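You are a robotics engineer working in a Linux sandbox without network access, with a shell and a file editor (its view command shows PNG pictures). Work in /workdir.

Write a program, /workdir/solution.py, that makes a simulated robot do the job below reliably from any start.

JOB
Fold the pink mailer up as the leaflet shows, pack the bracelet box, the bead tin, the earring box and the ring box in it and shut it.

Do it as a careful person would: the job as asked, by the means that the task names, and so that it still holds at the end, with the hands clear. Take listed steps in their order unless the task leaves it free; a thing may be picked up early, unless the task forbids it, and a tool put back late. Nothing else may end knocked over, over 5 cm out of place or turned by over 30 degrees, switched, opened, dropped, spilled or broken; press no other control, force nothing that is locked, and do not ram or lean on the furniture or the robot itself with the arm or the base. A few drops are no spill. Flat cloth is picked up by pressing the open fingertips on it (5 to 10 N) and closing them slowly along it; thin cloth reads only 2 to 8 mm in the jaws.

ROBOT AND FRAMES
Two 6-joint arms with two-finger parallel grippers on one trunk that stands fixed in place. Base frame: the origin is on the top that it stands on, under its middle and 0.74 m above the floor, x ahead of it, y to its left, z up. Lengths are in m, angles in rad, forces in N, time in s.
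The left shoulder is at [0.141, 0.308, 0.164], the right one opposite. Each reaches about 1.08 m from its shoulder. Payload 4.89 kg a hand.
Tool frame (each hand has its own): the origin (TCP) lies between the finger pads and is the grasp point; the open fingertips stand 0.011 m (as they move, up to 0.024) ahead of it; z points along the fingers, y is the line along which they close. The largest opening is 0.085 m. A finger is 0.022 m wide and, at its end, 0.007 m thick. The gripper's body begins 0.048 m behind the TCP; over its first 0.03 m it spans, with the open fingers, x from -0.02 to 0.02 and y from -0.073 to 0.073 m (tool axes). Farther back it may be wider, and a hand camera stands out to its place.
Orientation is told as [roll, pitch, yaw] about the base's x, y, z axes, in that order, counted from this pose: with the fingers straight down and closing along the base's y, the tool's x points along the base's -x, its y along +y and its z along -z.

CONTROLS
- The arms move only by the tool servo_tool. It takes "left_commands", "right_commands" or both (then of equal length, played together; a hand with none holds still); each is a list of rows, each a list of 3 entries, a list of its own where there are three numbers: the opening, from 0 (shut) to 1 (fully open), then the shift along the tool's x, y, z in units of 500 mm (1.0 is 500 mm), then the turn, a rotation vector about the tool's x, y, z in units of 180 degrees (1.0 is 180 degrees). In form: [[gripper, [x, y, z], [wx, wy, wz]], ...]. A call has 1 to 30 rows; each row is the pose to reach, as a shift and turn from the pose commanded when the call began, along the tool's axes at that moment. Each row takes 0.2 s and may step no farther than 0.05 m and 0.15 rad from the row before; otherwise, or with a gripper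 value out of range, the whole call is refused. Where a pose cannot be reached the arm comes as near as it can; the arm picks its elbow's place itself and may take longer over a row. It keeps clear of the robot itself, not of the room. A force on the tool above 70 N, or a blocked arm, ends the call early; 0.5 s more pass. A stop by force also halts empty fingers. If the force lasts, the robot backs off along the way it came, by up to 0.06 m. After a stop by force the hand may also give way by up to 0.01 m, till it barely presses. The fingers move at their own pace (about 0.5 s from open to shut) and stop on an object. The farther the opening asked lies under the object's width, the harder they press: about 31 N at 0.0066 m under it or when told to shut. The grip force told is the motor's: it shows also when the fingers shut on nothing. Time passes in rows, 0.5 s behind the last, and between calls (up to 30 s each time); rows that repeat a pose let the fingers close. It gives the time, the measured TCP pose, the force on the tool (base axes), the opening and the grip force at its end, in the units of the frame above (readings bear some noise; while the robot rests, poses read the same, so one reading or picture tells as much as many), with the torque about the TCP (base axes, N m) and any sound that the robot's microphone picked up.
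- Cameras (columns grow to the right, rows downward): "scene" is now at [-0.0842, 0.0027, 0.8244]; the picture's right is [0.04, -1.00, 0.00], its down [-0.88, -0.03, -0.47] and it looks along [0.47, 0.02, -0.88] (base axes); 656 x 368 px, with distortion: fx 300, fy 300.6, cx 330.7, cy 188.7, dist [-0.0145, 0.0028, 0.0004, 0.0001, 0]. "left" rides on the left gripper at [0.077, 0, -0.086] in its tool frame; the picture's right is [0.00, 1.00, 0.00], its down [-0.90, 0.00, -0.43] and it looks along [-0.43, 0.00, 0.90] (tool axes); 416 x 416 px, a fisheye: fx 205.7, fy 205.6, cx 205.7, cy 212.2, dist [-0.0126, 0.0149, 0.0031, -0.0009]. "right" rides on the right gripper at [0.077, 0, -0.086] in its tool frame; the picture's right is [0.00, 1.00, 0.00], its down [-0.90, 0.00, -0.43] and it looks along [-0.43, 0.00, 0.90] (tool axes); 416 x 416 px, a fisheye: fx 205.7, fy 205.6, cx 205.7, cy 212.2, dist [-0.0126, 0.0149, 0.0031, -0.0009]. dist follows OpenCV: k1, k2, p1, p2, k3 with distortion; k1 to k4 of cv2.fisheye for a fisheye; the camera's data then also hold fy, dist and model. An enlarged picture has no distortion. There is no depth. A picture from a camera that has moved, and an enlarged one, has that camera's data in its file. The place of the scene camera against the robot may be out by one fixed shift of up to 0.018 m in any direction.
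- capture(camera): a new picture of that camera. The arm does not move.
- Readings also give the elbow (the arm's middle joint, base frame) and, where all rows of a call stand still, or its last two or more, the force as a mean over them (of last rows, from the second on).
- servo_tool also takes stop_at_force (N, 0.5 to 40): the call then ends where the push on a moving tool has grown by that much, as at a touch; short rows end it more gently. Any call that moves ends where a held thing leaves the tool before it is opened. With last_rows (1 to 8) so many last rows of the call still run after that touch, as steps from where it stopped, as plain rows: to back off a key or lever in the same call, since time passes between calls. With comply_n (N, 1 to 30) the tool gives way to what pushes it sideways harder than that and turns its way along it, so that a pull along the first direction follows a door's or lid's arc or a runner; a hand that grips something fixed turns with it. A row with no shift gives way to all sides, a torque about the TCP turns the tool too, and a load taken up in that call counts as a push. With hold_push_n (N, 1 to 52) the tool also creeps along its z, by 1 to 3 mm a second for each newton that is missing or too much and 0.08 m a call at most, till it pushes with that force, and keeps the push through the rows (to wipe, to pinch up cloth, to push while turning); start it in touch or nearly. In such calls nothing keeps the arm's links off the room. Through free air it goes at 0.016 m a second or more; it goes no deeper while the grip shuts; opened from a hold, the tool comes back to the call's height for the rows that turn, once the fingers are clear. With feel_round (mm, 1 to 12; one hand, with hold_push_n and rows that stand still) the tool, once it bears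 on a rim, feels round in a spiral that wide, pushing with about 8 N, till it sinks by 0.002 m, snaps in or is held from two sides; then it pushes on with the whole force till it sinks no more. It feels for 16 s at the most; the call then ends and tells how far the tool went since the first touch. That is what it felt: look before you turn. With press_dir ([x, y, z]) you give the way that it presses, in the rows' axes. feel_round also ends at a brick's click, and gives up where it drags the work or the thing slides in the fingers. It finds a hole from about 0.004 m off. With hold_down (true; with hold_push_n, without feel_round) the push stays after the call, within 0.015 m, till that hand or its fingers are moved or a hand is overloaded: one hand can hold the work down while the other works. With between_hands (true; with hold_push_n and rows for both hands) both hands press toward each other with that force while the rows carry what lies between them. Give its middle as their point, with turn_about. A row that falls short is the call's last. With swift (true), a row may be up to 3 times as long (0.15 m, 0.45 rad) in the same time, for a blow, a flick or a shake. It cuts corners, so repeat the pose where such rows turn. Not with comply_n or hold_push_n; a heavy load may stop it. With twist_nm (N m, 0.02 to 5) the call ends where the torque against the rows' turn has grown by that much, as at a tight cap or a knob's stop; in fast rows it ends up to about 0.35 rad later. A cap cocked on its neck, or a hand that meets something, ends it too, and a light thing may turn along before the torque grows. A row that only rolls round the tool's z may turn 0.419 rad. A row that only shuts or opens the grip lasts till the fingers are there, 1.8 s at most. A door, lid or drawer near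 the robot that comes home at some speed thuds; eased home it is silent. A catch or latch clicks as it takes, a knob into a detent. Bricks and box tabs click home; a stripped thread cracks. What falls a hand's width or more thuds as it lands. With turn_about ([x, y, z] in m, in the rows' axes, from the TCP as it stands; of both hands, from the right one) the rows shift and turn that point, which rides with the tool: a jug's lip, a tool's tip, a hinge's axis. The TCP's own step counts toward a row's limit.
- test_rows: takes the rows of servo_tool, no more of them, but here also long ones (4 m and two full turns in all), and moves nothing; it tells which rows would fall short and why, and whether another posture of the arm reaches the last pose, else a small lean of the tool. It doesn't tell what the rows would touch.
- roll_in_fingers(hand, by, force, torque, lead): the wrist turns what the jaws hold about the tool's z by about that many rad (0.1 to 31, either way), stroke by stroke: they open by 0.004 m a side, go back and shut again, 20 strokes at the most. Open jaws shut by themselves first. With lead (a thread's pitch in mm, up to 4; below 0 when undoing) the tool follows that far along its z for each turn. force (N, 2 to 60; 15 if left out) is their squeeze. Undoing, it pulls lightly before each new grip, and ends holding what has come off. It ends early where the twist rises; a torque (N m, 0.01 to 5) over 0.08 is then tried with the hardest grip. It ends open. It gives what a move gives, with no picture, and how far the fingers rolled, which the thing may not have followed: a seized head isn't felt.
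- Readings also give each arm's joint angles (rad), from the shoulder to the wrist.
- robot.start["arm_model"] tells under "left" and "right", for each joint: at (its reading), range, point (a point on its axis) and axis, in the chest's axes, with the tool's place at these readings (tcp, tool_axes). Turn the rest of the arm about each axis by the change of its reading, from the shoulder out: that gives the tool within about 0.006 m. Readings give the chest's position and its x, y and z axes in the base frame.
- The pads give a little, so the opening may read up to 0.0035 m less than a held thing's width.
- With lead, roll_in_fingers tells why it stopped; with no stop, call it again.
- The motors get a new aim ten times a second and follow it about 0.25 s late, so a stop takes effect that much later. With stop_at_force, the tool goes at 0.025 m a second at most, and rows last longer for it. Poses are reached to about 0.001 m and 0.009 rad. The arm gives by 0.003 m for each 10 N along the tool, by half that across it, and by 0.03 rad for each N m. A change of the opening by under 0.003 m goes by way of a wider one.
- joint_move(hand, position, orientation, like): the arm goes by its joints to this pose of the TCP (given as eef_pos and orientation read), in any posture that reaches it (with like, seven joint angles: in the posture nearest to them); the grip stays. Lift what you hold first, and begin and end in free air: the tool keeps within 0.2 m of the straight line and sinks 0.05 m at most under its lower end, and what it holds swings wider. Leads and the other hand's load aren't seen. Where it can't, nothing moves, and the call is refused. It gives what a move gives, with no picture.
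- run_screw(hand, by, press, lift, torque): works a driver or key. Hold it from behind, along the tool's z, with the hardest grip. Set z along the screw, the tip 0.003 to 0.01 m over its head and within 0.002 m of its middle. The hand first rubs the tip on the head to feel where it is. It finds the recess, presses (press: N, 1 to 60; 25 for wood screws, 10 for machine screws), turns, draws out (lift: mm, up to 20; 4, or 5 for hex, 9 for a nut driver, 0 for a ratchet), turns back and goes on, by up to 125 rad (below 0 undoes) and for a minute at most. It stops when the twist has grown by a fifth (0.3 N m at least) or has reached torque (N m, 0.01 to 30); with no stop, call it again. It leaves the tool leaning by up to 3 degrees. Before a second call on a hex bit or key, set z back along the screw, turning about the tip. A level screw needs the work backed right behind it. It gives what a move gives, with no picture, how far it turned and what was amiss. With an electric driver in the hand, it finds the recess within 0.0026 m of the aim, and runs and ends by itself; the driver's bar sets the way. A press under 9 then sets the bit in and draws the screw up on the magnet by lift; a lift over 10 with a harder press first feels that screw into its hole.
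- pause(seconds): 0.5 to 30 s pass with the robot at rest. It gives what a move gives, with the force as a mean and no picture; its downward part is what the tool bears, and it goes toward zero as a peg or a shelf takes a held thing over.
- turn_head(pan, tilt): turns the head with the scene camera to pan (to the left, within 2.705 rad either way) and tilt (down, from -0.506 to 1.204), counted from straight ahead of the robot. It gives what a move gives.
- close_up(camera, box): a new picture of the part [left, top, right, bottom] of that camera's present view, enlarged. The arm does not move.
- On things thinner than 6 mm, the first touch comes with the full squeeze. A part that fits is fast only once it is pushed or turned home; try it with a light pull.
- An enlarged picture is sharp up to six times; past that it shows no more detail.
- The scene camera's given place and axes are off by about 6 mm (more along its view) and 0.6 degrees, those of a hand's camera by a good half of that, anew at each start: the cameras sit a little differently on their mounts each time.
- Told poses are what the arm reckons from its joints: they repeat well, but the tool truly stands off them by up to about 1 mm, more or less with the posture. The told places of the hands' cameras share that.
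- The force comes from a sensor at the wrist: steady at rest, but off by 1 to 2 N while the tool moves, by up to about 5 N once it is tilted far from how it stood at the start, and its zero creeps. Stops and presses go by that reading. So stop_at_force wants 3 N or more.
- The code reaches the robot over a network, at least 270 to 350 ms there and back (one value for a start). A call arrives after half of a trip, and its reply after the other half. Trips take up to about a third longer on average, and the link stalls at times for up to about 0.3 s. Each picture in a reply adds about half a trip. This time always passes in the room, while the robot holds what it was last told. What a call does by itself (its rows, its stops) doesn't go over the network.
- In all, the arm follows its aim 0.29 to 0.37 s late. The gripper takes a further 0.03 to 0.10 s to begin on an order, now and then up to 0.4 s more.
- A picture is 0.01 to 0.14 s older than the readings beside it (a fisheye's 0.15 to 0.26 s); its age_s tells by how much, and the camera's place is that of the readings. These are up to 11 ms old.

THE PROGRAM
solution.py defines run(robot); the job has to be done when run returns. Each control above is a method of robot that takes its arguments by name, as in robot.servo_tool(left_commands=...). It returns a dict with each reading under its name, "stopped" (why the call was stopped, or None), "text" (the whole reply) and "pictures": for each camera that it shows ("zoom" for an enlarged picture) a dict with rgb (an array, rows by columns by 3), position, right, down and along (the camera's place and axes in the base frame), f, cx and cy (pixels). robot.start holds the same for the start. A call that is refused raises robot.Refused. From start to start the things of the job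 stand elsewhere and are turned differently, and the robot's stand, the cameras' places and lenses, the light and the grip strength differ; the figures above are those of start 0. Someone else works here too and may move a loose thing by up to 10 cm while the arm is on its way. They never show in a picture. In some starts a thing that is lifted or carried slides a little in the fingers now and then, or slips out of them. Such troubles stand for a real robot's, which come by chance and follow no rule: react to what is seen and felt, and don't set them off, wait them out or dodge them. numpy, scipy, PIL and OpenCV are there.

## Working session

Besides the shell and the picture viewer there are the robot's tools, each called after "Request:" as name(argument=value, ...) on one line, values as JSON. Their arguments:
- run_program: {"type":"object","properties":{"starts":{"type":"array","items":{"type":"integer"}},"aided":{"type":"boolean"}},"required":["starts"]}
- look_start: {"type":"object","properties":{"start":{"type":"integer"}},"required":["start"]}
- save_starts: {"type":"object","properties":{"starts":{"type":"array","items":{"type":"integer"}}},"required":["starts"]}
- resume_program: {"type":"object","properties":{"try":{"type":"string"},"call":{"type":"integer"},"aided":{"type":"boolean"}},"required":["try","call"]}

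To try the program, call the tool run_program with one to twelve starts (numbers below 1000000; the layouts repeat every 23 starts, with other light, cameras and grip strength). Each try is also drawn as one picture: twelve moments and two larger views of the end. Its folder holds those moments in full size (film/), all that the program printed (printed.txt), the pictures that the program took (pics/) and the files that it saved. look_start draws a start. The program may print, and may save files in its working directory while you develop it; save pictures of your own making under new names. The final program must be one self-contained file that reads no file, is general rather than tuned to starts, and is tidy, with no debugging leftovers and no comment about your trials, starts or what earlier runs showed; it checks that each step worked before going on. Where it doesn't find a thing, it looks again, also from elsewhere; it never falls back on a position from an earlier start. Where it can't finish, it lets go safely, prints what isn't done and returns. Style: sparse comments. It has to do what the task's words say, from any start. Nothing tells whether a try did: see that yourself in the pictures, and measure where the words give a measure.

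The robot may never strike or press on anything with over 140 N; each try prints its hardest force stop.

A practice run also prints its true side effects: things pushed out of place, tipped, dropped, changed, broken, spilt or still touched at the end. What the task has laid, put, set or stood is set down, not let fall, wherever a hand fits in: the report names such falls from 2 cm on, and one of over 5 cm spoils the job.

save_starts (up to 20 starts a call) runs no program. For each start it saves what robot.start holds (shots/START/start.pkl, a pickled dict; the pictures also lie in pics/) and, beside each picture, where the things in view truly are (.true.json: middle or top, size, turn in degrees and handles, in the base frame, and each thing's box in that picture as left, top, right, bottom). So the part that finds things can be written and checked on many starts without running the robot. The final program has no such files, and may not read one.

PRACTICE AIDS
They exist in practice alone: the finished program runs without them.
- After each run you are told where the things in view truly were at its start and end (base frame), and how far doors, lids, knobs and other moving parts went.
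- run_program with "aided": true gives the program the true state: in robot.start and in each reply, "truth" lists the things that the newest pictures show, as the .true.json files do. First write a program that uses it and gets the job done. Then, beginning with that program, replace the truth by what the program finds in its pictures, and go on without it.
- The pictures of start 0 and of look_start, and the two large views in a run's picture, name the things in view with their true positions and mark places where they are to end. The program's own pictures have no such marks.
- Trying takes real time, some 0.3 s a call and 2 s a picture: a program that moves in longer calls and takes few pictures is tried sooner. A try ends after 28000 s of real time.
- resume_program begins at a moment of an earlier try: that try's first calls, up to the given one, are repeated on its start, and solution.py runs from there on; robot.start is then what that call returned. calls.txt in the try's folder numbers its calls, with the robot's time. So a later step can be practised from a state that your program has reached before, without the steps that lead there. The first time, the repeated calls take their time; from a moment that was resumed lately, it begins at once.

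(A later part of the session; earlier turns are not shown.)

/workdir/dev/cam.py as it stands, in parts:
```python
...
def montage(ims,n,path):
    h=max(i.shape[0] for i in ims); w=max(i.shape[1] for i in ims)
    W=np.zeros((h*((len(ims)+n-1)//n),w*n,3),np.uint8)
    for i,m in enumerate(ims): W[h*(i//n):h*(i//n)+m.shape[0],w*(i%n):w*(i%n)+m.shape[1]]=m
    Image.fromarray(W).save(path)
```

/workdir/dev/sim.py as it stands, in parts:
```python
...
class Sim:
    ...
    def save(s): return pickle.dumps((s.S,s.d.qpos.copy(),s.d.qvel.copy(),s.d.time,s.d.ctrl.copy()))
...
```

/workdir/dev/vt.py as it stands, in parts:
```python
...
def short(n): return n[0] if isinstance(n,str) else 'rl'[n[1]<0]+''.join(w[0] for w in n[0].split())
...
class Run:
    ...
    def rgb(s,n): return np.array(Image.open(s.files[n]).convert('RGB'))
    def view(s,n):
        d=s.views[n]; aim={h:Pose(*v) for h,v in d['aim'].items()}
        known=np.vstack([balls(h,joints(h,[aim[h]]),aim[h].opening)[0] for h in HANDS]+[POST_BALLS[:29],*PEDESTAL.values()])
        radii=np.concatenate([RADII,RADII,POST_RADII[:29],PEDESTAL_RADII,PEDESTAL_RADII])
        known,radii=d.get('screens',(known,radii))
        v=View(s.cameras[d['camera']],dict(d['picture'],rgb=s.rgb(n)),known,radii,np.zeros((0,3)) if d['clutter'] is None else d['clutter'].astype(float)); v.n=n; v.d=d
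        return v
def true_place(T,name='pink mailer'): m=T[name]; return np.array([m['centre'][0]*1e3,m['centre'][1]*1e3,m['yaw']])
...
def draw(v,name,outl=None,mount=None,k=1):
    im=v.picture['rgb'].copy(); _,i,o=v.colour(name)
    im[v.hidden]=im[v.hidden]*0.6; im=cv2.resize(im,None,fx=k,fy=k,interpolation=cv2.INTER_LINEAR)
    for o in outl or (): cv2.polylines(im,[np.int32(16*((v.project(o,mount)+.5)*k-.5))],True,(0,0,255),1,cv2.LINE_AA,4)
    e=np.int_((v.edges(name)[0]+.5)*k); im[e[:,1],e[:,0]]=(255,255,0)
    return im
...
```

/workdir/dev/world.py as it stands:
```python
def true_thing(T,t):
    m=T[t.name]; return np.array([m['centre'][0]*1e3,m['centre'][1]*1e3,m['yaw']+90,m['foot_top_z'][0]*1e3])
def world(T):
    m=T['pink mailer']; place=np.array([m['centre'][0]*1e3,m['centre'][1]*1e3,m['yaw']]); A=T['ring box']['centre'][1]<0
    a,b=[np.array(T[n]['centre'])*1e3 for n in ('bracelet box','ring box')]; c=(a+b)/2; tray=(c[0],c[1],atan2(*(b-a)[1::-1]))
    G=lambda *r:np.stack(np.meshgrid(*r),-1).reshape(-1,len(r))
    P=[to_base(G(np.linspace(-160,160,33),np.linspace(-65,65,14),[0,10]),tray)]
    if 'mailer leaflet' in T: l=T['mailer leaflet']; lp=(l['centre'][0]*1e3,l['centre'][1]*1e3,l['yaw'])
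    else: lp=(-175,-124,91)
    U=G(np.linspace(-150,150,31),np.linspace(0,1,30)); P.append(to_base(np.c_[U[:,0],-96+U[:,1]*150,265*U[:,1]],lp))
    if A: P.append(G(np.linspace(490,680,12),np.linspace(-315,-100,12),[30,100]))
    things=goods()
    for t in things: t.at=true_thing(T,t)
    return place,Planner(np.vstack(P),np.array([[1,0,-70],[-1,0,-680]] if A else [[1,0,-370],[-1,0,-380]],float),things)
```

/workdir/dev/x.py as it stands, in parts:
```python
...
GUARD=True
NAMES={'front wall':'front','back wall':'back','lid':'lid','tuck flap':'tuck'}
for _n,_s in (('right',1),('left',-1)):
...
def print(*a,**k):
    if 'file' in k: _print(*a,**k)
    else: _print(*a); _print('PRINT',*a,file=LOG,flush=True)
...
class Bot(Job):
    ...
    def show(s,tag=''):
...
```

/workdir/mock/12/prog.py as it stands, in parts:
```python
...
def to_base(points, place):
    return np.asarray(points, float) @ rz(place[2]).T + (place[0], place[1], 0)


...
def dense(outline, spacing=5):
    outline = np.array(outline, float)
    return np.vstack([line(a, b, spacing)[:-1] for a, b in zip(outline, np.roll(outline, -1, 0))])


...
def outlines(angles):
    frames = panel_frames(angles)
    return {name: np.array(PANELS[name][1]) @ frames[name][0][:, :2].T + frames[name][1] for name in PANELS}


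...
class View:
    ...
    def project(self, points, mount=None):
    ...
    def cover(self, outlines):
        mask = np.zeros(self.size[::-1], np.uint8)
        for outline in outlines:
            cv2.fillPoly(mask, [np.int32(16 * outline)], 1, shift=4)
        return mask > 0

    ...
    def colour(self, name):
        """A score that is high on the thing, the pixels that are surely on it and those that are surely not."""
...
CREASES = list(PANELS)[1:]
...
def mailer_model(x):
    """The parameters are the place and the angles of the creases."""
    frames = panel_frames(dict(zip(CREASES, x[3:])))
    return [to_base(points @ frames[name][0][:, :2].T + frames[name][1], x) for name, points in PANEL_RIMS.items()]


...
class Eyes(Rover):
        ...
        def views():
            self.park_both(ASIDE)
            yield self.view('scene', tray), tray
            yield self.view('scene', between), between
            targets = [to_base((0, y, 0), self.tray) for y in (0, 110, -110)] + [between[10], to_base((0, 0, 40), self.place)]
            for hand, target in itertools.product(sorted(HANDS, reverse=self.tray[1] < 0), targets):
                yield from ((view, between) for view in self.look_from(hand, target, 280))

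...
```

```bash
cd /workdir && cat > dev/q.py <<'E'
from vt import *
R=Run('039_start8')
for f in R.fits:
    if 255<f['n']<310: print(f['tag'],f['n'],{short(k):v for k,v in f['angles'].items() if short(k) in('lo','lt','li','f','b','lbe','lfe')})
print(R.fits[-1]['truth']['pink mailer left inner wall'],R.fits[-1]['truth']['pink mailer'])
R=Run('039_start60')
for f in R.fits:
    if 230<f['n']: print(f['tag'],f['n'],{short(k):v for k,v in f['angles'].items() if short(k) in('lo','lt','li','f','b','lbe','lfe')})
E
dev/py dev/q.py; awk '/CHOOSE.*inner wall room/{c++} c==1' runs/039_start8/log.txt | grep follow | cut -c1-135 | sed -n 9,24p; awk '/CHOOSE.*inner wall room/{c++} c==1' runs/039_start74/log.txt | grep 'follow\|heard' | cut -c1-135 | sed -n 9,24p
```

```text
locate 261 {'f': 87.7, 'lfe': 87.7, 'lo': 39.8, 'b': 68.4, 'lbe': 87.5, 'lt': 1.1, 'li': 1.2}
confirm 265 {'f': 87.7, 'lfe': 87.7, 'lo': 39.8, 'b': 68.4, 'lbe': 87.5, 'lt': 1.1, 'li': 1.2}
locate 289 {'f': 87.6, 'lfe': 89.5, 'lo': 89.6, 'b': 90.9, 'lbe': 89.5, 'lt': 79.9, 'li': 99.4}
confirm 293 {'f': 87.4, 'lfe': 89.5, 'lo': 89.6, 'b': 91.2, 'lbe': 89.5, 'lt': 79.9, 'li': 99.4}
locate 307 {'f': 87.4, 'lfe': 89.5, 'lo': 89.6, 'b': 91.3, 'lbe': 89.5, 'lt': 91.1, 'li': 89.3}
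{'name': 'pink mailer left inner wall', 'centre': [0.257, -0.08, 0.033], 'handles': [[0.257, -0.08, 0.01]], 'moves': 'turns', 'axis': [1.0, 0.04, 0.0], 'pivot': [0.257, -0.079, 0.063], 'now': 88.7, 'shut_open': [90.0, 0.0]} {'name': 'pink mailer', 'centre': [0.26, -0.161, 0.001], 'size': [0.171, 0.112, 0.002], 'yaw': -88.0, 'tilt': 0, 'foot_top_z': [0.0, 0.002]}
locate 235 {'f': 83.8, 'b': 69.6, 'lfe': 87.7, 'lo': 39.1, 'lbe': 88.7, 'lt': 1.1, 'li': 1.1}
confirm 239 {'f': 83.8, 'b': 69.6, 'lfe': 87.7, 'lo': 39.1, 'lbe': 88.7, 'lt': 1.1, 'li': 1.1}
locate 268 {'f': 84.8, 'b': 91.2, 'lfe': 89.5, 'lo': 89.7, 'lbe': 89.5, 'lt': 76.8, 'li': 102.4}
confirm 273 {'f': 84.8, 'b': 91.2, 'lfe': 89.5, 'lo': 89.7, 'lbe': 89.5, 'lt': 76.8, 'li': 102.4}
locate 302 {'f': 84.7, 'b': 91.2, 'lfe': 89.5, 'lo': 89.6, 'lbe': 89.5, 'lt': 79.4, 'li': 99.9}
confirm 307 {'f': 84.7, 'b': 91.2, 'lfe': 89.5, 'lo': 89.6, 'lbe': 89.5, 'lt': 79.4, 'li': 99.9}
locate 336 {'f': 84.6, 'b': 91.2, 'lfe': 89.5, 'lo': 89.7, 'lbe': 89.5, 'lt': 77.5, 'li': 101.7}
confirm 341 {'f': 84.6, 'b': 91.2, 'lfe': 89.5, 'lo': 89.7, 'lbe': 89.5, 'lt': 77.5, 'li': 101.7}
locate 370 {'f': 84.5, 'b': 91.2, 'lfe': 89.5, 'lo': 89.7, 'lbe': 89.5, 'lt': 77.0, 'li': 102.2}
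confirm 375 {'f': 84.5, 'b': 91.2, 'lfe': 89.5, 'lo': 89.7, 'lbe': 89.5, 'lt': 77.0, 'li': 102.2}
locate 404 {'f': 84.4, 'b': 91.2, 'lfe': 89.5, 'lo': 89.7, 'lbe': 89.5, 'lt': 76.0, 'li': 103.2}
  276 t658/1909/73 follow [2 0 1 -0]  | l[-69.3   0.3  45.7] F[ 0.2  1.2 -0.4] w36
  277 t662/1921/73 follow [1 1 2 -0] lt=78 | l[-83.1   0.6  23.4] F[ 1.9  0.6 -0.6] w6
  278 t664/1927/73 follow [1 1 1 -0] rbe=92 | l[-83.1   0.3  22. ] F[-5.6 -3.  32.1] w6
  279 t665/1931/73 follow [1 1 1 -0] li=101 | l[-83.4   0.3  19.9] F[ 0.1  0.6 -0.7] w22
  280 t667/1935/73 follow [1 1 1 -0]  | l[-83.9   0.5  45. ] F[ 0.2  0.5 -0.6] w22
  281 t668/1939/73 follow [1 1 1 -0]  | l[-69.3   0.3  45.4] F[-0.4  0.8 -0.1] w36
  282 t672/1952/73 follow [0 -0 2 1]  | l[-83.5   0.1  22.9] F[ 2.9  2.  -0.4] w6
  283 t674/1960/73 follow [0 -0 1 1] lt=80 | l[-83.3   0.2  21.9] F[-8.  -1.7 32.5] w6
  284 t676/1964/73 follow [0 -0 1 1]  | l[-83.6   0.1  20.1] F[ 0.6  0.7 -0.8] w22
  285 t677/1969/73 follow [0 -0 1 1]  | l[-84.1  -0.2  99.7] F[ 1.   0.2 -0.7] w22
  312 t765/2173/101 follow [2 1 1 0]  | l[-68.2  -0.6  38.2] F[-1.  -0.4 -0.9] w36
  313 t769/2186/101 follow [2 -0 1 0]  | l[-81.9  -0.7  16.2] F[ 2.5  1.1 -0.1] w6
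  314 t771/2192/101 follow [2 -0 1 0] lt=88 li=93 | l[-82.1   0.7   9. ] F[ 0.3 -1.9 21.8] w6
  315 t772/2197/101 follow [2 -0 1 0]  | l[-81.3  -0.6  13. ] F[-0.3  0.4 -0.3] w22
    > heard: click, click
  316 t774/2201/101 follow [2 -0 1 0]  | l[-81.9  -0.7  93.3] F[ 0.1  0.3 -0.6] w22
```

```bash
cd /workdir && awk '/CHOOSE.*outer wall room/{c++} c>=2 && c<=4' runs/039_start35/log.txt | grep -v 'travel\|map \|take_wall\|grip \|VISION\|confirm:' | cut -c1-170 | sed 's/ t[0-9]*\/[0-9]*\/[0-9]* / /' | head -50
```

```text
CHOOSE 206 right outer wall room 16 ('right', 0, 4, 'Press')
CONFIRM 210 place [ 276.6 -194.3  -66.2] error [-1.4 -0.1  0.2] views [('s', 204), ('l', 205), ('r', 206), ('l', 209), ('r', 210)] met [1180.  660.  610.  78
  211 hold_down [-1 -0 1 0]  | l[-26.6  -2.7   9.5] F[ 0.4 -0.4  0.1] w0
  212 hold_down [-1 -0 1 0]  | l[-24.7  -2.5   4.6] F[-0.8  0.8  4.3] w0
  214 follow [1 0 1 0]  | r[212.4   0.8   1.7] F[-0.9 -0.1 11.6] w52
  215 feel_table [1 0 1 0]  | r[212.3   1.4   1.2] F[-5.2 -2.8 28.3] w54
  216 feel_edge [3 0 1 0]  | r[226.2   1.    0.8] F[-15.8  -1.1  27.8] w54
  217 feel_edge [3 0 1 0]  | r[226.3   1.1   0.9] F[-13.6  -2.   27. ] w54
  219 follow [3 0 1 0]  | l[-21.6  -2.5   4.1] F[ 5.9  0.1 19.7] w0 r[213.9  -0.6  33.5] F[ 1.7  0.1 -2.7] w52
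    > stopped in row 7 (right hand): the held thing left the tool; the commanded pose is now the measured one
  219 follow [3 0 1 0]  | l[-21.6  -2.5   4.1] F[ 5.9  0.1 19.7] w0 r[213.9  -0.6  33.5] F[ 1.7  0.1 -2.7] w52
  220 follow [3 0 1 0]  | r[175.9  -0.7  72.7] F[ 1.7 -0.3 -2.8] w52
  221 follow [3 0 1 0]  | r[ 95.4   0.  102.4] F[ 1.5 -0.8 -2.4] w52
  222 follow [3 0 1 0]  | r[160.   -0.6 131.5] F[ 1.6  0.2 -3. ] w52
  223 let_go [1 0 1 0]  | l[-49.9  -2.7  85. ] F[ 0.4 -0.8 -1. ] w0
LOCATE 226 place [ 277.9 -195.6  -65.8] error [-0.9 -0.5 -0.2] views [('s', 224), ('l', 225), ('r', 226)] met [1033.  726.  784.] missed [  6. 124.  70.] dou
CHOOSE 226 right outer wall room 16 ('right', 0, 4, 'Press')
CONFIRM 230 place [ 278.  -195.5  -65.8] error [-0.8 -0.7 -0.2] views [('s', 224), ('l', 225), ('r', 226), ('l', 229), ('r', 230)] met [1030.  726.  785.  70
  231 hold_down [0 -1 1 -0] lo=39 | l[-28.2  -3.3   4.2] F[-4.  -0.9 11. ] w0
  232 hold_down [1 -1 1 -0]  | l[-27.3  -3.1   3.9] F[-11.2  -0.5  29.1] w0
  234 follow [1 -1 1 -0]  | r[214.4   0.5   4.4] F[ 0.7 -0.2 -1. ] w52
  235 feel_table [1 -1 1 -0]  | r[214.6   0.8   1.7] F[-1.4 -1.8  9.5] w52
  236 feel_edge [1 -1 1 -0]  | r[231.9  -0.1   0.2] F[-1.1  0.   1. ] w52
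  237 feel_edge [1 -1 1 -0]  | r[231.6   0.2  -0.3] F[ 2.1 -1.4  0.8] w52
  238 follow [1 -1 1 -0]  | r[214.1  -0.8  33.4] F[ 1.6 -0.2 -2.3] w52
  239 follow [1 -1 1 -0]  | r[176.5  -1.1  73. ] F[ 1.4 -0.4 -2.2] w52
  240 follow [1 -1 1 -0]  | r[ 96.   -0.8 103.3] F[ 2.4 -0.6 -2.3] w52
  241 follow [1 -1 1 -0]  | r[160.4  -1.  132.3] F[ 1.4  0.2 -2.4] w52
  242 let_go [1 -1 1 -0]  | l[-48.7  -2.9  85.7] F[ 0.9 -0.4 -0.8] w0
LOCATE 245 place [ 279.2 -197.8  -65.8] error [-1.2 -0.8 -0.2] views [('s', 243), ('l', 244), ('r', 245)] met [1063.  735.  793.] missed [ 10. 128.  56.] dou
CHOOSE 245 right outer wall room 15 ('right', 0, 4, 'Press')
CONFIRM 249 place [ 279.3 -197.7  -65.8] error [-1.2 -0.9 -0.2] views [('s', 243), ('l', 244), ('r', 245), ('l', 248), ('r', 249)] met [1063.  734.  794.  69
  250 hold_down [-0 -1 1 -0]  | l[-26.8  -3.2   4.1] F[-3.3  0.5  8.1] w0
  251 hold_down [1 -1 1 -0]  | l[-25.3  -3.1   3.8] F[-10.8  -0.3  25.8] w0
  253 follow [1 -1 1 -0]  | r[214.2  -0.    4.5] F[ 1.1  0.8 -1.9] w52
  254 feel_table [1 -1 1 -0]  | r[214.4   0.8   1.7] F[-0.2  0.2  9.2] w52
  255 feel_edge [1 -1 1 -0]  | r[231.8  -0.1   0.1] F[0.2 0.  0. ] w51
  256 feel_edge [1 -1 1 -0]  | r[231.3   0.3   0. ] F[ 2.2 -0.4  1.3] w52
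  257 follow [1 -1 1 -0] rt=14 ri=23 | r[214.8  -0.8  34.4] F[ 6.6 -0.5  0. ] w52
  258 follow [2 -1 1 -0] rt=-2 ri=14 | r[175.9  -0.7  72.8] F[ 1.6 -0.2 -2.6] w51
  259 follow [2 -1 1 -0]  | r[ 95.7  -0.5 102.9] F[ 2.  -0.7 -2.2] w51
  260 follow [2 -1 1 -0]  | r[160.   -0.9 131.5] F[ 2.   0.1 -2.9] w51
  261 let_go [1 -1 1 -0]  | l[-49.3  -2.6  85.5] F[ 0.2 -0.4 -1.1] w0
LOCATE 264 place [ 280.  -199.6  -65.8] error [-0.9 -0.7 -0.2] views [('s', 262), ('l', 263), ('r', 264)] met [1066.  730.  791.] missed [  5. 129.  63.] dou
```

```bash
cd /workdir && ls runs | tr '\n' ' '; echo; for r in runs/029* runs/030* runs/032* runs/033*; do echo "== $r"; grep -n -B4 -A1 'click' $r/log.txt | cut -c1-190 | head -16; done
```

```text
003_start6 004_start2 005_start12 006_start12 007_start12 008_start2 009_start12 010_start12 011_start12 012_start12 013_start12 014_start12 015_start12 016_start12 017_start12 018_start12 019_start12 020_start12 020_start7 021_start12 021_start13 021_start35 021_start58 021_start7 022_start12 022_start13 022_start35 022_start58 022_start6 022_start7 023_start12 023_start35 024_start12 024_start13 024_start4 024_start6 025_start14 025_start2 025_start3 026_start12 026_start14 027_start14 028_start12 029_start12 030_start12 031_start12 032_start12 033_start12 034_start12 035_start12 036_start12 037_start12 038_start0 038_start1 038_start12 038_start15 038_start16 038_start19 038_start2 038_start20 038_start21 038_start3 038_start4 038_start5 039_start23 039_start24 039_start32 039_start35 039_start48 039_start49 039_start56 039_start60 039_start7 039_start73 039_start74 039_start8 
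== runs/029_start12
== runs/030_start12
9-143 follow t456/24 [0 1 1 1] liw=20 lwt=94 rbe=89 | l[-70.9  -0.   45.1] F[1.4 0.2 0.3] w36
10-144 follow t461/31 [0 1 1 0] liw=106 lwt=74 | l[-84.    0.2  24. ] F[ 3.7 -0.   2.7] w6
11-145 follow t464/37 [0 1 1 0] liw=103 lwt=76 | l[-84.6   0.1  67.3] F[ 0.3 -0.6 -0.1] w0
12-146 follow t466/40 [0 1 1 0] liw=91 lwt=88 | l[-83.3   0.2  63.3] F[ 0.2 -1.5 14.9] w0
13:    > heard: click, click
14-147 follow t468/42 [0 1 1 0]  | l[-84.4  -0.1  99.4] F[-0.  -0.1 -0.6] w0
== runs/032_start12
== runs/033_start12
15-      TAB -1 6 o89.8 t73.2 i107.1  x81.34 z1.46 w6.5 gf30.8
16-147 follow t465/56 [0 1 1 0]  | l[-83.7  -0.1  24.3] F[-1.5 -1.8 25.5] w6
17-      TAB -1 9 o89.9 t73.9 i106.4  x81.33 z1.40 w6.5 gf31.0
18-148 follow t466/60 [0 1 1 0] liw=92 lwt=88 | l[-83.3  -0.1  23. ] F[-2.4 -3.  31. ] w6
19:    > heard: click, click
20-      TAB -1 12 o90.0 t88.2 i92.2  x81.24 z0.16 w6.5 gf30.6
--
42-162 follow t500/144 [0 0 1 0] riw=98 rwt=82 | r[83.6  1.  24.6] F[ 0.2 -2.4 19.6] w6
43-      TAB -1 6 o89.6 t88.3 i91.9  x81.02 z0.18 w6.5 gf21.8
44-      TAB 1 6 o90.0 t82.5 i98.0  x81.39 z0.66 w6.5 gf21.8
45-163 follow t502/147 [0 1 1 0] riw=92 rwt=88 | r[83.7  1.2 23.2] F[ 0.2 -3.2 25.2] w6
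46:    > heard: click, click
47-      TAB -1 9 o89.6 t88.3 i91.8  x80.91 z0.18 w6.5 gf22.6
```

```bash
cd /workdir && grep -n 'TAB\|heard' runs/033_start12/log.txt | cut -c1-100 | head -30; sed -n 8,19p runs/033_start12/log.txt | grep follow| cut -c1-130; grep -n 'TAB' -r dev/*.py | head -3 | cut -c1-330; echo; grep 'follow\|TAB' runs/032_start12/log.txt | head -20 | cut -c1-130
```

```text
11:      TAB -1 squeezed o89.8 t73.1 i107.2  x81.35 z1.47 w6.5 gf30.4
13:      TAB -1 3 o89.8 t73.1 i107.2  x81.35 z1.47 w6.5 gf31.0
15:      TAB -1 6 o89.8 t73.2 i107.1  x81.34 z1.46 w6.5 gf30.8
17:      TAB -1 9 o89.9 t73.9 i106.4  x81.33 z1.40 w6.5 gf31.0
19:    > heard: click, click
20:      TAB -1 12 o90.0 t88.2 i92.2  x81.24 z0.16 w6.5 gf30.6
22:      TAB -1 open o89.6 t88.4 i92.0  x81.24 z0.17 w22.5 gf0.0
24:      TAB -1 up o89.6 t88.4 i92.0  x81.24 z0.17 w22.5 gf0.1
37:      TAB -1 squeezed o89.6 t88.3 i91.9  x81.02 z0.18 w6.5 gf21.7
38:      TAB 1 squeezed o90.0 t79.0 i101.4  x81.33 z0.96 w6.5 gf21.7
40:      TAB -1 3 o89.6 t88.3 i91.9  x81.02 z0.18 w6.5 gf21.4
41:      TAB 1 3 o90.0 t79.0 i101.3  x81.22 z0.95 w6.5 gf21.4
43:      TAB -1 6 o89.6 t88.3 i91.9  x81.02 z0.18 w6.5 gf21.8
44:      TAB 1 6 o90.0 t82.5 i98.0  x81.39 z0.66 w6.5 gf21.8
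46:    > heard: click, click
47:      TAB -1 9 o89.6 t88.3 i91.8  x80.91 z0.18 w6.5 gf22.6
48:      TAB 1 9 o90.0 t88.0 i92.5  x81.35 z0.18 w6.5 gf22.6
50:      TAB -1 open o89.6 t88.3 i91.8  x80.91 z0.18 w21.5 gf0.1
51:      TAB 1 open o89.6 t88.1 i92.3  x81.24 z0.20 w21.5 gf0.1
53:      TAB -1 up o89.6 t88.3 i91.8  x80.91 z0.18 w21.5 gf0.0
54:      TAB 1 up o89.6 t88.1 i92.3  x81.24 z0.20 w21.5 gf0.0
142 follow t454/30 [1 1 1 1] lbe=90 lfe=90 liw=11 low=90 lwt=66 | l[-70.   -0.2  62.7] F[-0.3  0.1 -0.5] w42
143 follow t456/35 [1 1 1 1] liw=20 lwt=95 rbe=89 | l[-70.9  -0.1  44.5] F[1.1 1.  0.8] w36
144 follow t460/45 [0 1 1 0] liw=107 lwt=73 | l[-83.7  -0.2  24.4] F[4.3 0.3 2.2] w6
145 follow t462/50 [0 1 1 0]  | l[-83.7  -0.2  24.4] F[ 2.2 -0.9 10. ] w6
146 follow t463/53 [0 1 1 0]  | l[-83.7  -0.2  24.4] F[ 0.5 -1.9 17.8] w6
147 follow t465/56 [0 1 1 0]  | l[-83.7  -0.1  24.3] F[-1.5 -1.8 25.5] w6
148 follow t466/60 [0 1 1 0] liw=92 lwt=88 | l[-83.3  -0.1  23. ] F[-2.4 -3.  31. ] w6
dev/e3.py:7:                log('      TAB',sd,tag,'o%.1f t%.1f i%.1f  x%.2f z%.2f'%(o,t,i,x,z),'w%.1f'%s.pose(s.moved[0]).opening,'gf%.1f'%s.reply[s.moved[0]+'_grasp_force'])

140 follow t450/17 [0 0 1 0] low=49 | l[-188.7   -0.1   47.2] F[ 0.4  0.4 -0.6] w51
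141 follow t452/23 [0 1 1 0] liw=3 low=87 lwt=4 | l[-118.7   -0.4   81.1] F[ 0.5 -0.  -1.8] w51
142 follow t454/29 [1 1 1 1] lbe=90 lfe=90 liw=11 low=90 lwt=66 | l[-70.   -0.2  62.7] F[-0.3  0.1 -0.5] w42
143 follow t456/33 [1 1 1 1] liw=20 lwt=95 rbe=89 | l[-70.9  -0.1  44.5] F[1.1 1.  0.8] w36
144 follow t460/46 [0 1 1 0] liw=107 lwt=73 | l[-83.7  -0.2  24.4] F[4.3 0.3 2.2] w6
145 follow t463/53 [0 1 1 0] liw=106 | l[-84.6  -0.4  23.6] F[ 0.6 -0.2  0. ] w22
146 follow t464/57 [0 1 1 0]  | l[-84.3  -0.1  71.7] F[-0.2 -0.3 -0.3] w22
147 follow t466/60 [0 1 1 0]  | l[-84.   -0.1  67.4] F[0.7 0.  0.1] w0
148 follow t469/66 [0 1 1 0]  | l[-83.8   0.   63.9] F[-5.7 -2.4 26. ] w0
149 follow t470/70 [0 1 1 0]  | l[-84.7  -0.3  99.3] F[ 0.1 -0.   0.1] w0
156 follow t487/109 [0 0 1 0] row=49 | r[188.   0.  47.] F[ 0.5 -1.8 -0.3] w50
157 follow t489/117 [0 0 1 0] riw=3 row=88 rwt=3 | r[117.2   0.1  81.3] F[ 0.9 -1.4 -0.4] w50
158 follow t492/127 [0 0 1 0] rfe=90 riw=11 row=90 rwt=66 | r[69.4 -0.4 63.5] F[ 1.  -1.1  1.4] w42
159 follow t493/134 [0 0 1 0] rwt=102 | r[69.8  0.1 45.6] F[ 0.4 -1.1  0.9] w36
160 follow t498/146 [0 1 1 0] liw=84 low=88 lwt=65 riw=104 rwt=74 | r[83.2  1.1 25.3] F[-0.9  0.3  4.5] w8
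161 follow t500/150 [0 0 1 0]  | r[83.6  0.3 24.4] F[-0.1  0.  -0.1] w22
162 follow t501/154 [0 0 1 0]  | r[83.5 -0.3 71.5] F[ 0.5 -0.  -0.8] w22
163 follow t503/158 [0 0 1 0]  | r[83.3  0.1 68.2] F[0.  0.1 0.2] w0
164 follow t506/165 [0 1 1 0]  | r[83.5 -0.3 64.3] F[ 0.8 -8.1 30.5] w0
165 follow t507/170 [0 1 1 0]  | r[ 83.4  -0.1 100.1] F[-0.1  0.  -0.3] w0
```

```bash
cd /workdir && f(){ grep -v 'map \|VISION\|confirm:\|CONFIRM' | cut -c1-150 | sed 's/ t[0-9]*\/[0-9]*\/[0-9]* / /'; }; echo == 74; grep -B14 -A4 '^    > stopped.*limit' runs/039_start74/log.txt | f; echo == 73; grep -B9 -A5 '^    > stopped.*limit' runs/039_start73/log.txt | f; grep 'CHOOSE.*back wall\|^CARRY' runs/039_start73/log.txt | head -3; echo == 7; awk '/CHOOSE.*back wall/{c++} c>=1&&c<=2' runs/039_start7/log.txt | f | grep -v 'feel_edge'| head -50
```

```text
== 74
  35 travel [0 0 1 -1]  | l[  43.3 -115.5   59.8] F[-0.1  0.2 -0.4] w51
  38 hold_down [0 0 1 -1]  | r[ 0.5 35.9 10.5] F[-0.7  0.  -0.9] w0
  39 hold_down [0 0 1 -1]  | r[ 0.  33.7  5.6] F[1.7 1.8 5.1] w0
  41 follow [-1 0 1 -1]  | l[  42.5 -115.2    5.3] F[0.4 0.6 0.3] w51
  42 feel_table [-1 0 1 -1]  | l[  42.7 -115.6    1.7] F[-1.6 -0.5  8.3] w52
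  43 feel_edge [-1 0 1 -1]  | l[  42.3 -133.8    0.7] F[-0.3  1.  -0.2] w51
  44 feel_edge [-1 0 1 -1]  | l[  42.4 -132.8    0.7] F[-0.1  0.5 -0.1] w51
  45 feel_edge [-1 0 1 -1]  | l[  42.2 -131.8    0.8] F[ 0.   0.8 -0.5] w51
  46 feel_edge [-1 0 1 -1]  | l[  42.2 -131.     0.8] F[ 0.   0.7 -0.1] w51
  47 feel_edge [-1 0 1 -1]  | l[  42.1 -130.1    0.8] F[-0.1 -1.3 -0.1] w51
  48 follow [-1 0 1 0] f=48 | l[  43.7 -106.    35.5] F[ 0.8 -1.2 -0.2] w51
  49 follow [-1 0 1 0]  | l[  43.8 -104.9   36.3] F[ 1.8 -0.9 -1.3] w51
  50 follow [2 8 3 3]2 b=2 f=58 | l[ 42.9 -82.3  40. ] F[ 1.2  0.8 -0.5] w51
    > stopped in row 5 (right hand): the force on the tool passed its limit at 70 N (the readings are from after the stop); the commanded pose is now 
PRINT Trying again: a move fell short: stopped in row 5 (right hand): the force on the tool passed its limit at 70 N (the readings are from after the 
  51 back_off [2 8 1 3] b=0 f=33 | l[  42.8 -107.9   94.6] F[ 1.2  0.5 -0.3] w51
  52 back_off [2 8 1 3]  | r[-0.9 63.  79.7] F[-0.3  0.1 -1.6] w0
LOCATE 55 place [107.1 185.7 268.1] error [ 0.6  1.  -0.1] views [('s', 53), ('l', 54), ('r', 55)] met [787. 473. 832.] missed [ 1.  0. 80.
== 73
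  70 feel_edge [-0 2 1 -0]  | l[-24.2 298.4   0.9] F[ 0.2  0.3 -0.9] w51
  71 feel_edge [-0 2 1 -0]  | l[-24.1 298.2   0.8] F[-1.   3.  -0.4] w51
  72 follow [-0 2 1 1] b=4 l=9 t=4 | l[-25.7 288.8  36.2] F[ 1.2  3.5 -1.1] w51
  73 follow [-0 2 1 1] b=35 l=14 | l[-25.4 220.2 149.1] F[ 1.5  0.6 -2.1] w51
  74 follow [-0 2 1 1] b=63 l=12 | l[-24.7 132.3 197.5] F[ 2.2  0.7 -1.4] w51
  75 follow [-0 2 1 1] b=95 l=10 | l[-25.1  23.2 199.2] F[ 2.1  0.8 -1. ] w51
  76 follow [-0 2 1 1] b=105 l=1 | l[-44.5  54.6  40.9] F[2.2 1.4 0.2] w51
  77 follow [-0 2 1 1] b=119 l=-18 | l[-44.1  43.8  36.1] F[1.8 6.7 1. ] w51
  78 follow [-2 -2 1 3] rbe=-11 b=142 l=-57 lbe=-11 | l[-43.7  17.5  30.1] F[1.6 0.6 1.9] w51
    > stopped in row 9 (right hand): the force on the tool passed its limit at 70 N (the readings are from after the stop); the commanded pose is now 
PRINT Trying again: a move fell short: stopped in row 9 (right hand): the force on the tool passed its limit at 70 N (the readings are from after the 
  79 back_off [-2 -4 1 3] rbe=-1 b=101 l=-23 lbe=-1 t=0 | l[-44.2  56.6  86.4] F[ 2.1  0.5 -1.3] w51
  80 back_off [-2 -5 1 4]  | r[ 55.7 -33.3  81. ] F[ 0.4 -0.2  0. ] w0
LOCATE 83 place [ 239.1 -160.3  -20.4] error [-1.2 -0.1  0.4] views [('s', 81), ('l', 82), ('r', 83)] met [681. 724. 877.] missed [415. 48
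CHOOSE 83 right back ear room 19 ('left', 0, 4, 'Press')
CHOOSE 45 t105/346/7 back wall room -20 None
CARRY 45 t105/383/29 right 8 10 [ 217.3 -152.    66.2] -> [ 237.3 -152.   -23.8]
CHOOSE 57 t155/481/30 back wall room 25 ('left', 13, 8, 'Press')
== 7
CHOOSE 62 back wall room -20 None
CARRY 62 right 2 4 [ 29.4 213.5 280.9] -> [  9.4 193.5 254.4]
  64 travel [1 0 1 0]  | l[-140.6 -286.6  360.1] F[ 0.6 -0.   0.4] w51
  65 travel [1 0 1 0]  | r[-39.4 -60.   90.3] F[ 0.3  0.6 -0.3] w34
  67 take_wall [0 0 1 0]  | r[-30.8 -59.8  21.6] F[0.3 0.  0.1] w34
  68 grip [1 -4 1 0]  | r[-30.9 -59.8  21.1] F[ 0.3  0.3 -0.1] w2
  69 carry [16 -28 1 -27]  | r[-37.8 -64.   21.7] F[ 0.7 -0.   0.2] w2
  70 let_go [3 -4 1 -0]  | r[-29.6 -60.   21. ] F[0.5 0.1 0. ] w30
  71 let_go [3 -4 1 -0]  | r[-37.8 -60.7  90.6] F[-0.   0.5 -0.4] w30
LOCATE 73 place [  3.8 191.8 254.8] error [-0.5  1.1 -0.8] views [('s', 72), ('r', 73)] met [448. 928.] missed [14. 32.] doubt [0.4 0.5 0.
CHOOSE 73 back wall room -2 ('right', 4, 13, 'Press')
  74 travel [-1 1 1 -1]  | r[411.4 -72.8 354.6] F[0.2 0.6 0.2] w30
  75 travel [-1 1 1 -1]  | l[-15.6 -34.1  94.6] F[-0.1 -1.3  1.2] w0
  76 travel [-1 1 1 -1]  | r[ 24.8 280.2  51. ] F[-0.6  0.8  0.2] w50
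  79 hold_down [-1 1 1 -1]  | l[-33.7 -15.9  11.3] F[-0.6 -0.7  1.2] w0
  80 hold_down [-1 1 1 -1]  | l[-35.  -14.4   4.2] F[-0.6  0.6  4.4] w0
  82 follow [-1 1 1 -1]  | r[ 24.3 280.3   1.2] F[ 1.1 -0.  14.8] w52
  83 feel_table [-1 1 1 -1]  | r[ 23.6 280.3   0.9] F[ 3.2  0.1 27. ] w53
    > stopped in row 4 (right hand): the held thing left the tool; the commanded pose is now the measured one
  94 follow [-1 1 1 -1] t=5 b=3 l=9 | r[ 25.5 290.8  35.3] F[2.1 5.7 0.9] w52
  95 follow [-1 1 1 -1] t=7 b=17 l=36 | r[ 25.6 221.9 148.4] F[0.2 1.6 0.4] w51
  96 follow [-1 1 1 -1] b=36 l=46 | r[ 24.  134.8 196.6] F[-0.2  1.7  0.4] w51
  97 follow [-1 1 1 -1] t=5 b=61 l=54 | r[ 24.2  25.8 199.2] F[0.4 1.8 1.5] w51
  98 follow [-1 1 1 -1] t=-43 b=-0 l=146 | r[23.7 56.9 44.1] F[ 1.8  1.3 10. ] w52
  99 follow [-1 1 1 -1] t=-48 rw=-10 b=14 l=151 lw=-10 | r[23.  46.1 39.3] F[ 2.   6.4 13.3] w49
  101 follow [-1 1 1 -1] t=-104 rw=-18 b=47 l=152 lw=-18 | l[-34.4 -14.5   3.6] F[-1.3 -1.7  4.3] w0 r[23.8 19.  28. ] F[ 0.1  2.9 11. ] w
    > stopped in row 8 (right hand): the held thing left the tool; the commanded pose is now the measured one
  101 follow [-1 1 1 -1]  | l[-34.4 -14.5   3.6] F[-1.3 -1.7  4.3] w0 r[23.8 19.  28. ] F[ 0.1  2.9 11. ] w52
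  103 follow [-1 13 1 -1] t=-84 b=42 | r[24.5 27.5 31.4] F[0.  2.2 3.8] w51
    > stopped in row 3 (left hand): the force on the tool passed its limit at 70 N (the readings are from after the stop); the commanded pose is now t
PRINT Trying again: a move fell short: stopped in row 3 (left hand): the force on the tool passed its limit at 70 N (the readings are from after the s
  104 back_off [-1 13 1 -1] t=-60 | l[-18.4 -29.7  81. ] F[-0.5 -1.   0.4] w0
  105 back_off [0 14 1 -1] rw=-9 b=21 l=115 lw=-9 | r[24.7 65.  86.8] F[0.4 0.7 1. ] w51
  110 travel [0 14 1 -1] b=19 l=95 | r[804.4 375.3 359.8] F[ 0.1  0.8 -0.1] w51
  111 travel [0 14 1 -1]  | l[-513.8   18.8  359.8] F[-0.1  0.6  0.3] w0
  114 travel [3 1 1 0]  | l[-458.2 -185.8  359.9] F[-0.7 -0.   0.2] w0
  116 travel [3 1 1 0] b=14 l=83 f=86 | r[-26.4  22.4 228. ] F[-0.   1.1 -0.2] w51
LOCATE 117 place [ 17.1 191.2 253.9] error [3.1 0.8 0.1] views [('s', 113), ('r', 117)] met [574. 675.] missed [2081. 1239.] doubt [0.4 0.
```

```bash
cd /workdir && cat dev/cam.py | tail -12; cat > dev/show.py <<'E'
"""dev/py dev/show.py run n n n ... -> /tmp/m.png"""
from vt import *
R=Run(sys.argv[1]); ims=[]
for n in sys.argv[2:]:
    n=int(n); n=min(R.views,key=lambda k:abs(k-n)); im=R.rgb(n); k=520/max(im.shape[:2]); im=cv2.resize(im,None,fx=k,fy=k,interpolation=cv2.INTER_AREA if k<1 else cv2.INTER_CUBIC)
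    pad=np.zeros((520,520,3),np.uint8); pad[:im.shape[0],:im.shape[1]]=im; cv2.putText(pad,'%d %s'%(n,R.views[n]['camera']),(5,18),0,.6,(255,255,0),2); ims.append(pad)
while len(ims)%3 and len(ims)>3: ims.append(0*pad)
Image.fromarray(np.vstack([np.hstack(ims[i:i+3]) for i in range(0,len(ims),3)])).save('/tmp/m.png')
E
dev/py dev/show.py 039_start7 72 73 77
```

```text
    im=cv2.remap(p['rgb'],uv[...,0],uv[...,1],cv2.INTER_LINEAR)
    if grid:
        for gx in np.arange(np.ceil(x0/grid)*grid,x1,grid):
            for gy in np.arange(np.ceil(y0/grid)*grid,y1,grid):
                o=abs(gx)+abs(gy)<1e-6
                cv2.circle(im,(int(round((y1-gy)/res)),int(round((x1-gx)/res))),4 if o else 1,(255,0,0) if o else (255,255,0),-1)
    return im
def montage(ims,n,path):
    h=max(i.shape[0] for i in ims); w=max(i.shape[1] for i in ims)
    W=np.zeros((h*((len(ims)+n-1)//n),w*n,3),np.uint8)
    for i,m in enumerate(ims): W[h*(i//n):h*(i//n)+m.shape[0],w*(i%n):w*(i%n)+m.shape[1]]=m
    Image.fromarray(W).save(path)
```

View /tmp/m.png

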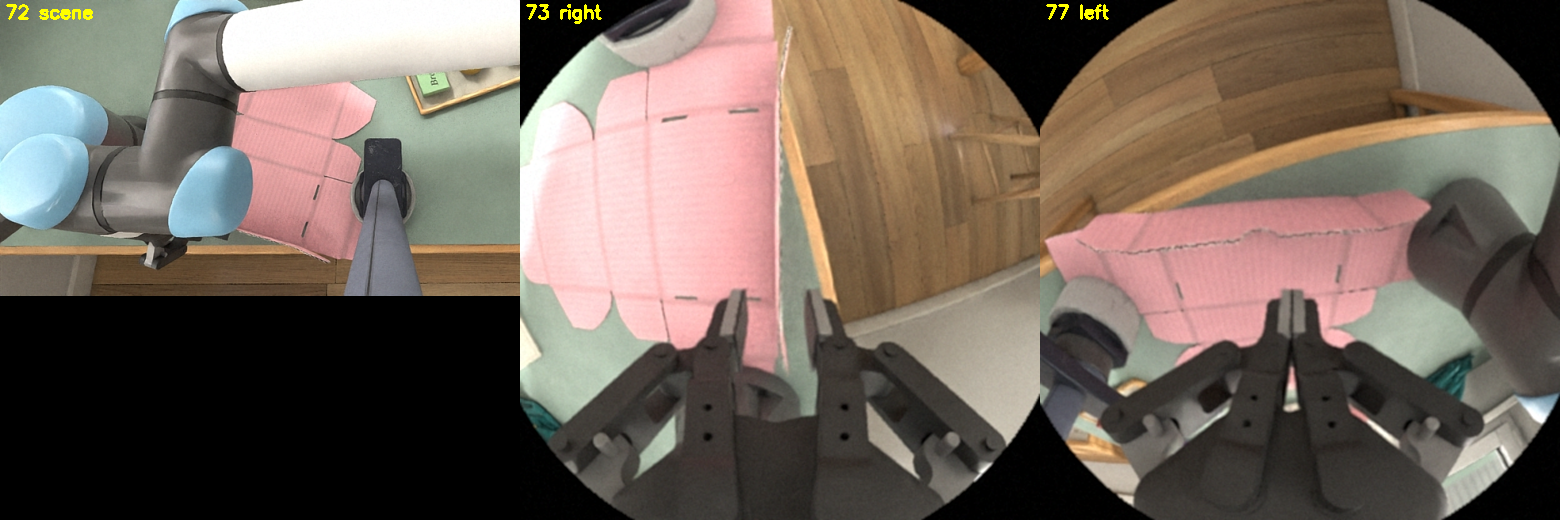

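```bash
cd /workdir && cat > dev/q.py <<'E'
from vt import *
for s in (7,24,32,56,74,23,35,48,60,73,8):
    R=Run('039_start%d'%s); seen=set()
    for f in R.fits:
        if f['tag']=='locate' and f['task'] and f['task'][0] in('back wall','front wall') and f['task'][0] not in seen:
            seen.add(f['task'][0]); k=R.fits.index(f); place=true_place(R.fits[k-1]['truth']); key=f['task'][0].split()[0]
            P=np.vstack([to_base(np.vstack([dense(o,3) for n,o in outlines({key:a}).items()]),place) for a in range(5,150,5)]); P=P[(P[:,2]>6)&(P[:,2]<70)]
            r=np.hypot(P[:,0],P[:,1]); print(s,key,place,'r %.0f'%r.min(),P[r.argmin()],'box %.0f'%np.abs(P[:,:2]).max(1).min())
E
dev/py dev/q.py
```

```text
7 front [ 31. 212. -79.] r 67 [-12.8  66.   32.8] box 61
7 back [   5.  192. -106.] r 51 [13.9 49.  23. ] box 41
24 front [  56.  175. -106.] r 51 [-0.4 50.7 26.1] box 51
24 back [ 113.  177. -125.] r 76 [51.9 55.  26.1] box 54
32 front [ 45. 199. -88.] r 62 [-2.2 62.3 24.1] box 61
32 back [  84.  177. -127.] r 57 [34.2 45.5 17.5] box 41
56 front [ 34. 213. -73.] r 59 [-17.   56.2  14.9] box 55
56 back [  80.  181. -129.] r 56 [35.4 43.4 24.1] box 40
74 front [100. 187. -96.] r 61 [ 6.3 61.1 12.1] box 56
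74 back [ 183.  127. -162.] r 78 [74.5 24.1 32.1] box 62
23 front [ 221. -152.  120.] r 173 [170.8 -25.1  26.1] box 171
23 back [ 243.   70. -170.] r 116 [114.7  20.2  25.4] box 107
35 front [ 247. -132.   93.] r 251 [249.7 -21.7  34.2] box 248
35 back [ 253. -176.  -27.] r 170 [151.8 -77.3  39.5] box 137
48 front [ 246. -152.   81.] r 274 [264.5 -70.4  36.3] box 238
48 back [ 270. -195.  -29.] r 196 [171.2 -94.7  28.9] box 153
60 front [ 221. -121.   57.] r 257 [ 215.1 -140.1   36.3] box 186
60 back [ 223. -142.  -14.] r 116 [112.3 -27.9  17.1] box 97
73 front [ 216. -151.   66.] r 264 [ 241.9 -106.3   36.3] box 200
73 back [ 241. -156.  -24.] r 149 [135.8 -60.3  43.4] box 123
8 front [ 234. -122.   89.] r 244 [240.9 -38.6  36.3] box 238
8 back [ 258. -180.  -30.] r 178 [154.6 -89.2  29.9] box 137
```

```bash
cd /workdir && for s in 23 24 32 35 56 60 74 8 73; do grep -B1 'confirm: NO' runs/039_start$s/log.txt | grep CONFIRM | sed -E 's/CONFIRM ([0-9]+) .*views \[(.*)\] met \[(.*)\] missed \[(.*)\] doubt.*wrong(.*)\| true.*/\1 \2 met \3 missed \4 W\5/' | sed "s/[(',)]//g; s/\.//g; s/  */ /g; s/^/$s: /" | cut -c1-150; done
```

```text
23: 60 s 54 l 55 r 56 l 59 r 60 met 1327 1160 1058 904 303 missed 4 136 20 3 775 W 
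23: 185 s 179 l 180 r 181 l 184 r 185 met 1166 744 1052 188 888 missed 267 87 307 528 85 W lfe=5 
23: 213 s 205 l 206 r 207 l 212 r 213 met 983 624 747 1058 210 missed 3 52 113 66 323 W lfe=5 
23: 328 s 317 l 318 r 319 l 328 met 740 591 565 459 missed 0 87 89 1038 W 
23: 349 s 339 r 349 met 793 426 missed 176 802 W 
23: 369 s 359 r 369 met 768 390 missed 338 604 W 
23: 392 s 379 r 392 met 773 413 missed 200 430 W 
23: 400 s 397 r 398 r 400 met 597 421 356 missed 163 293 370 W 
24: 65 s 58 r 59 l 64 r 65 met 775 1174 868 265 missed 204 50 4 931 W lfe=7 
24: 253 s 246 l 247 r 248 l 252 r 253 met 821 800 780 204 685 missed 65 13 41 397 0 W 
24: 338 s 332 l 333 r 334 l 337 r 338 met 530 521 384 580 567 missed 0 43 70 137 477 W 
24: 392 s 381 l 382 r 383 l 392 met 601 556 449 453 missed 10 1 190 947 W 
24: 408 s 397 l 398 r 408 met 471 436 388 missed 232 332 675 W 
32: 74 s 67 r 68 l 73 r 74 met 933 993 845 301 missed 37 64 7 804 W 
35: 136 s 117 l 118 r 119 s 123 l 135 r 136 met 1087 801 638 1593 878 573 missed 82 224 105 7 17 868 W rfe=6 
35: 187 s 181 l 182 r 183 l 186 r 187 met 1098 1076 630 172 625 missed 44 271 104 382 76 W rfe=8 
35: 210 s 204 l 205 r 206 l 209 r 210 met 1180 660 610 780 193 missed 0 80 66 23 746 W rfe=9 
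35: 268 s 262 l 263 r 264 l 267 r 268 met 1066 730 791 690 191 missed 5 129 63 141 238 W rt=7 ri=-7 
35: 372 s 368 l 371 r 372 met 1360 522 701 missed 208 660 159 W rfe=9 rt=9 ri=-8 lo=39 lt=17 rw=7 
56: 74 s 67 r 68 l 73 r 74 met 979 922 858 259 missed 47 40 5 828 W lfe=10 
56: 143 s 136 r 137 l 142 r 143 met 716 927 822 750 missed 2 16 111 708 W 
56: 242 s 236 l 237 r 238 l 241 r 242 met 1050 851 597 722 187 missed 65 40 45 31 602 W lfe=6 
60: 67 s 61 r 62 l 66 r 67 met 1312 1227 169 914 missed 0 8 478 81 W 
60: 142 s 125 l 126 r 127 s 130 l 141 r 142 met 974 687 623 1012 844 482 missed 439 79 40 1 13 811 W 
60: 190 s 184 l 185 r 186 l 189 r 190 met 1085 1075 619 164 623 missed 673 168 34 382 32 W rfe=9 
60: 212 s 206 l 207 r 208 l 211 r 212 met 1180 667 619 588 194 missed 0 92 32 71 634 W rfe=12 rbe=5 
74: 87 s 81 r 82 l 86 r 87 met 1102 1096 834 265 missed 82 21 62 1154 W 
74: 112 s 106 l 107 r 108 l 111 r 112 met 1003 866 909 881 255 missed 0 103 9 105 329 W 
74: 175 r 160 s 165 l 167 r 171 l 174 r 175 met 711 1048 1392 1130 705 532 missed 63 22 15 3 43 779 W 
74: 246 s 240 l 241 r 242 l 245 r 246 met 952 990 549 182 550 missed 6 229 4 389 22 W lfe=8 
74: 277 s 271 r 272 l 276 r 277 met 754 704 521 193 missed 168 127 90 769 W lfe=8 
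74: 400 s 387 l 388 r 389 r 400 met 485 557 451 460 missed 12 5 349 1302 W 
74: 433 s 417 l 418 l 433 met 393 380 342 missed 254 193 453 W 
74: 451 s 438 l 439 r 451 met 357 323 488 missed 382 313 368 W 
8: 105 s 98 l 99 r 100 l 104 r 105 met 767 611 1167 531 674 missed 0 226 163 451 251 W 
8: 177 s 170 l 171 l 176 r 177 met 868 878 693 886 missed 1 63 545 158 W 
8: 217 s 211 l 212 r 213 l 216 r 217 met 882 971 913 179 1033 missed 48 73 19 234 121 W rfe=10 rbe=8 
8: 348 s 342 l 343 r 344 l 347 r 348 met 1047 645 625 595 612 missed 0 0 124 179 639 W 
8: 388 s 375 l 376 r 377 r 388 met 729 612 389 459 missed 0 139 103 972 W l=-5 lw=5 
8: 412 s 404 r 412 met 479 397 missed 314 699 W lw=5 
8: 434 s 426 l 434 met 798 336 missed 427 501 W lw=5 
8: 454 s 445 l 454 met 803 356 missed 193 371 W 
73: 131 s 113 l 114 r 115 s 118 l 130 r 131 met 1277 820 647 1568 921 475 missed 33 201 23 24 50 729 W rfe=8 rw=5 
```

```bash
cd /workdir && cat > dev/shf.py <<'E'
"""dev/py dev/shf.py start:n ... draws the view with the fitted model"""
from vt import *
ims=[]
for a in sys.argv[1:]:
    name,n=a.split(':'); n=int(n); R=Run(name if '_' in name else '039_start'+name); f=[f for f in R.fits if n in f['views']][0]; v=R.view(n)
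    place=true_place(f['truth']); shape={**f['shape'],**f['fresh']}
    o=mailer_model([*place,*[shape.get(c,0) for c in CREASES]]); im=draw(v,'mailer',o,k=416/max(v.size)*1.2)
    cov=v.cover([v.project(p) for p in o])&v.colour('mailer')[2]; cov=cv2.resize(np.uint8(cov),im.shape[1::-1],interpolation=0)>0; im[cov]=im[cov]//2+np.uint8([127,0,0])
    cv2.putText(im,a,(5,18),0,.6,(255,255,0),2); ims.append(im)
montage(ims,4,'/tmp/m.png')
E
dev/py dev/shf.py 23:60 23:184 23:328 23:369 23:400 24:338 35:136 56:143 60:184 74:433 8:104 8:348
```

```text
(no output)
```

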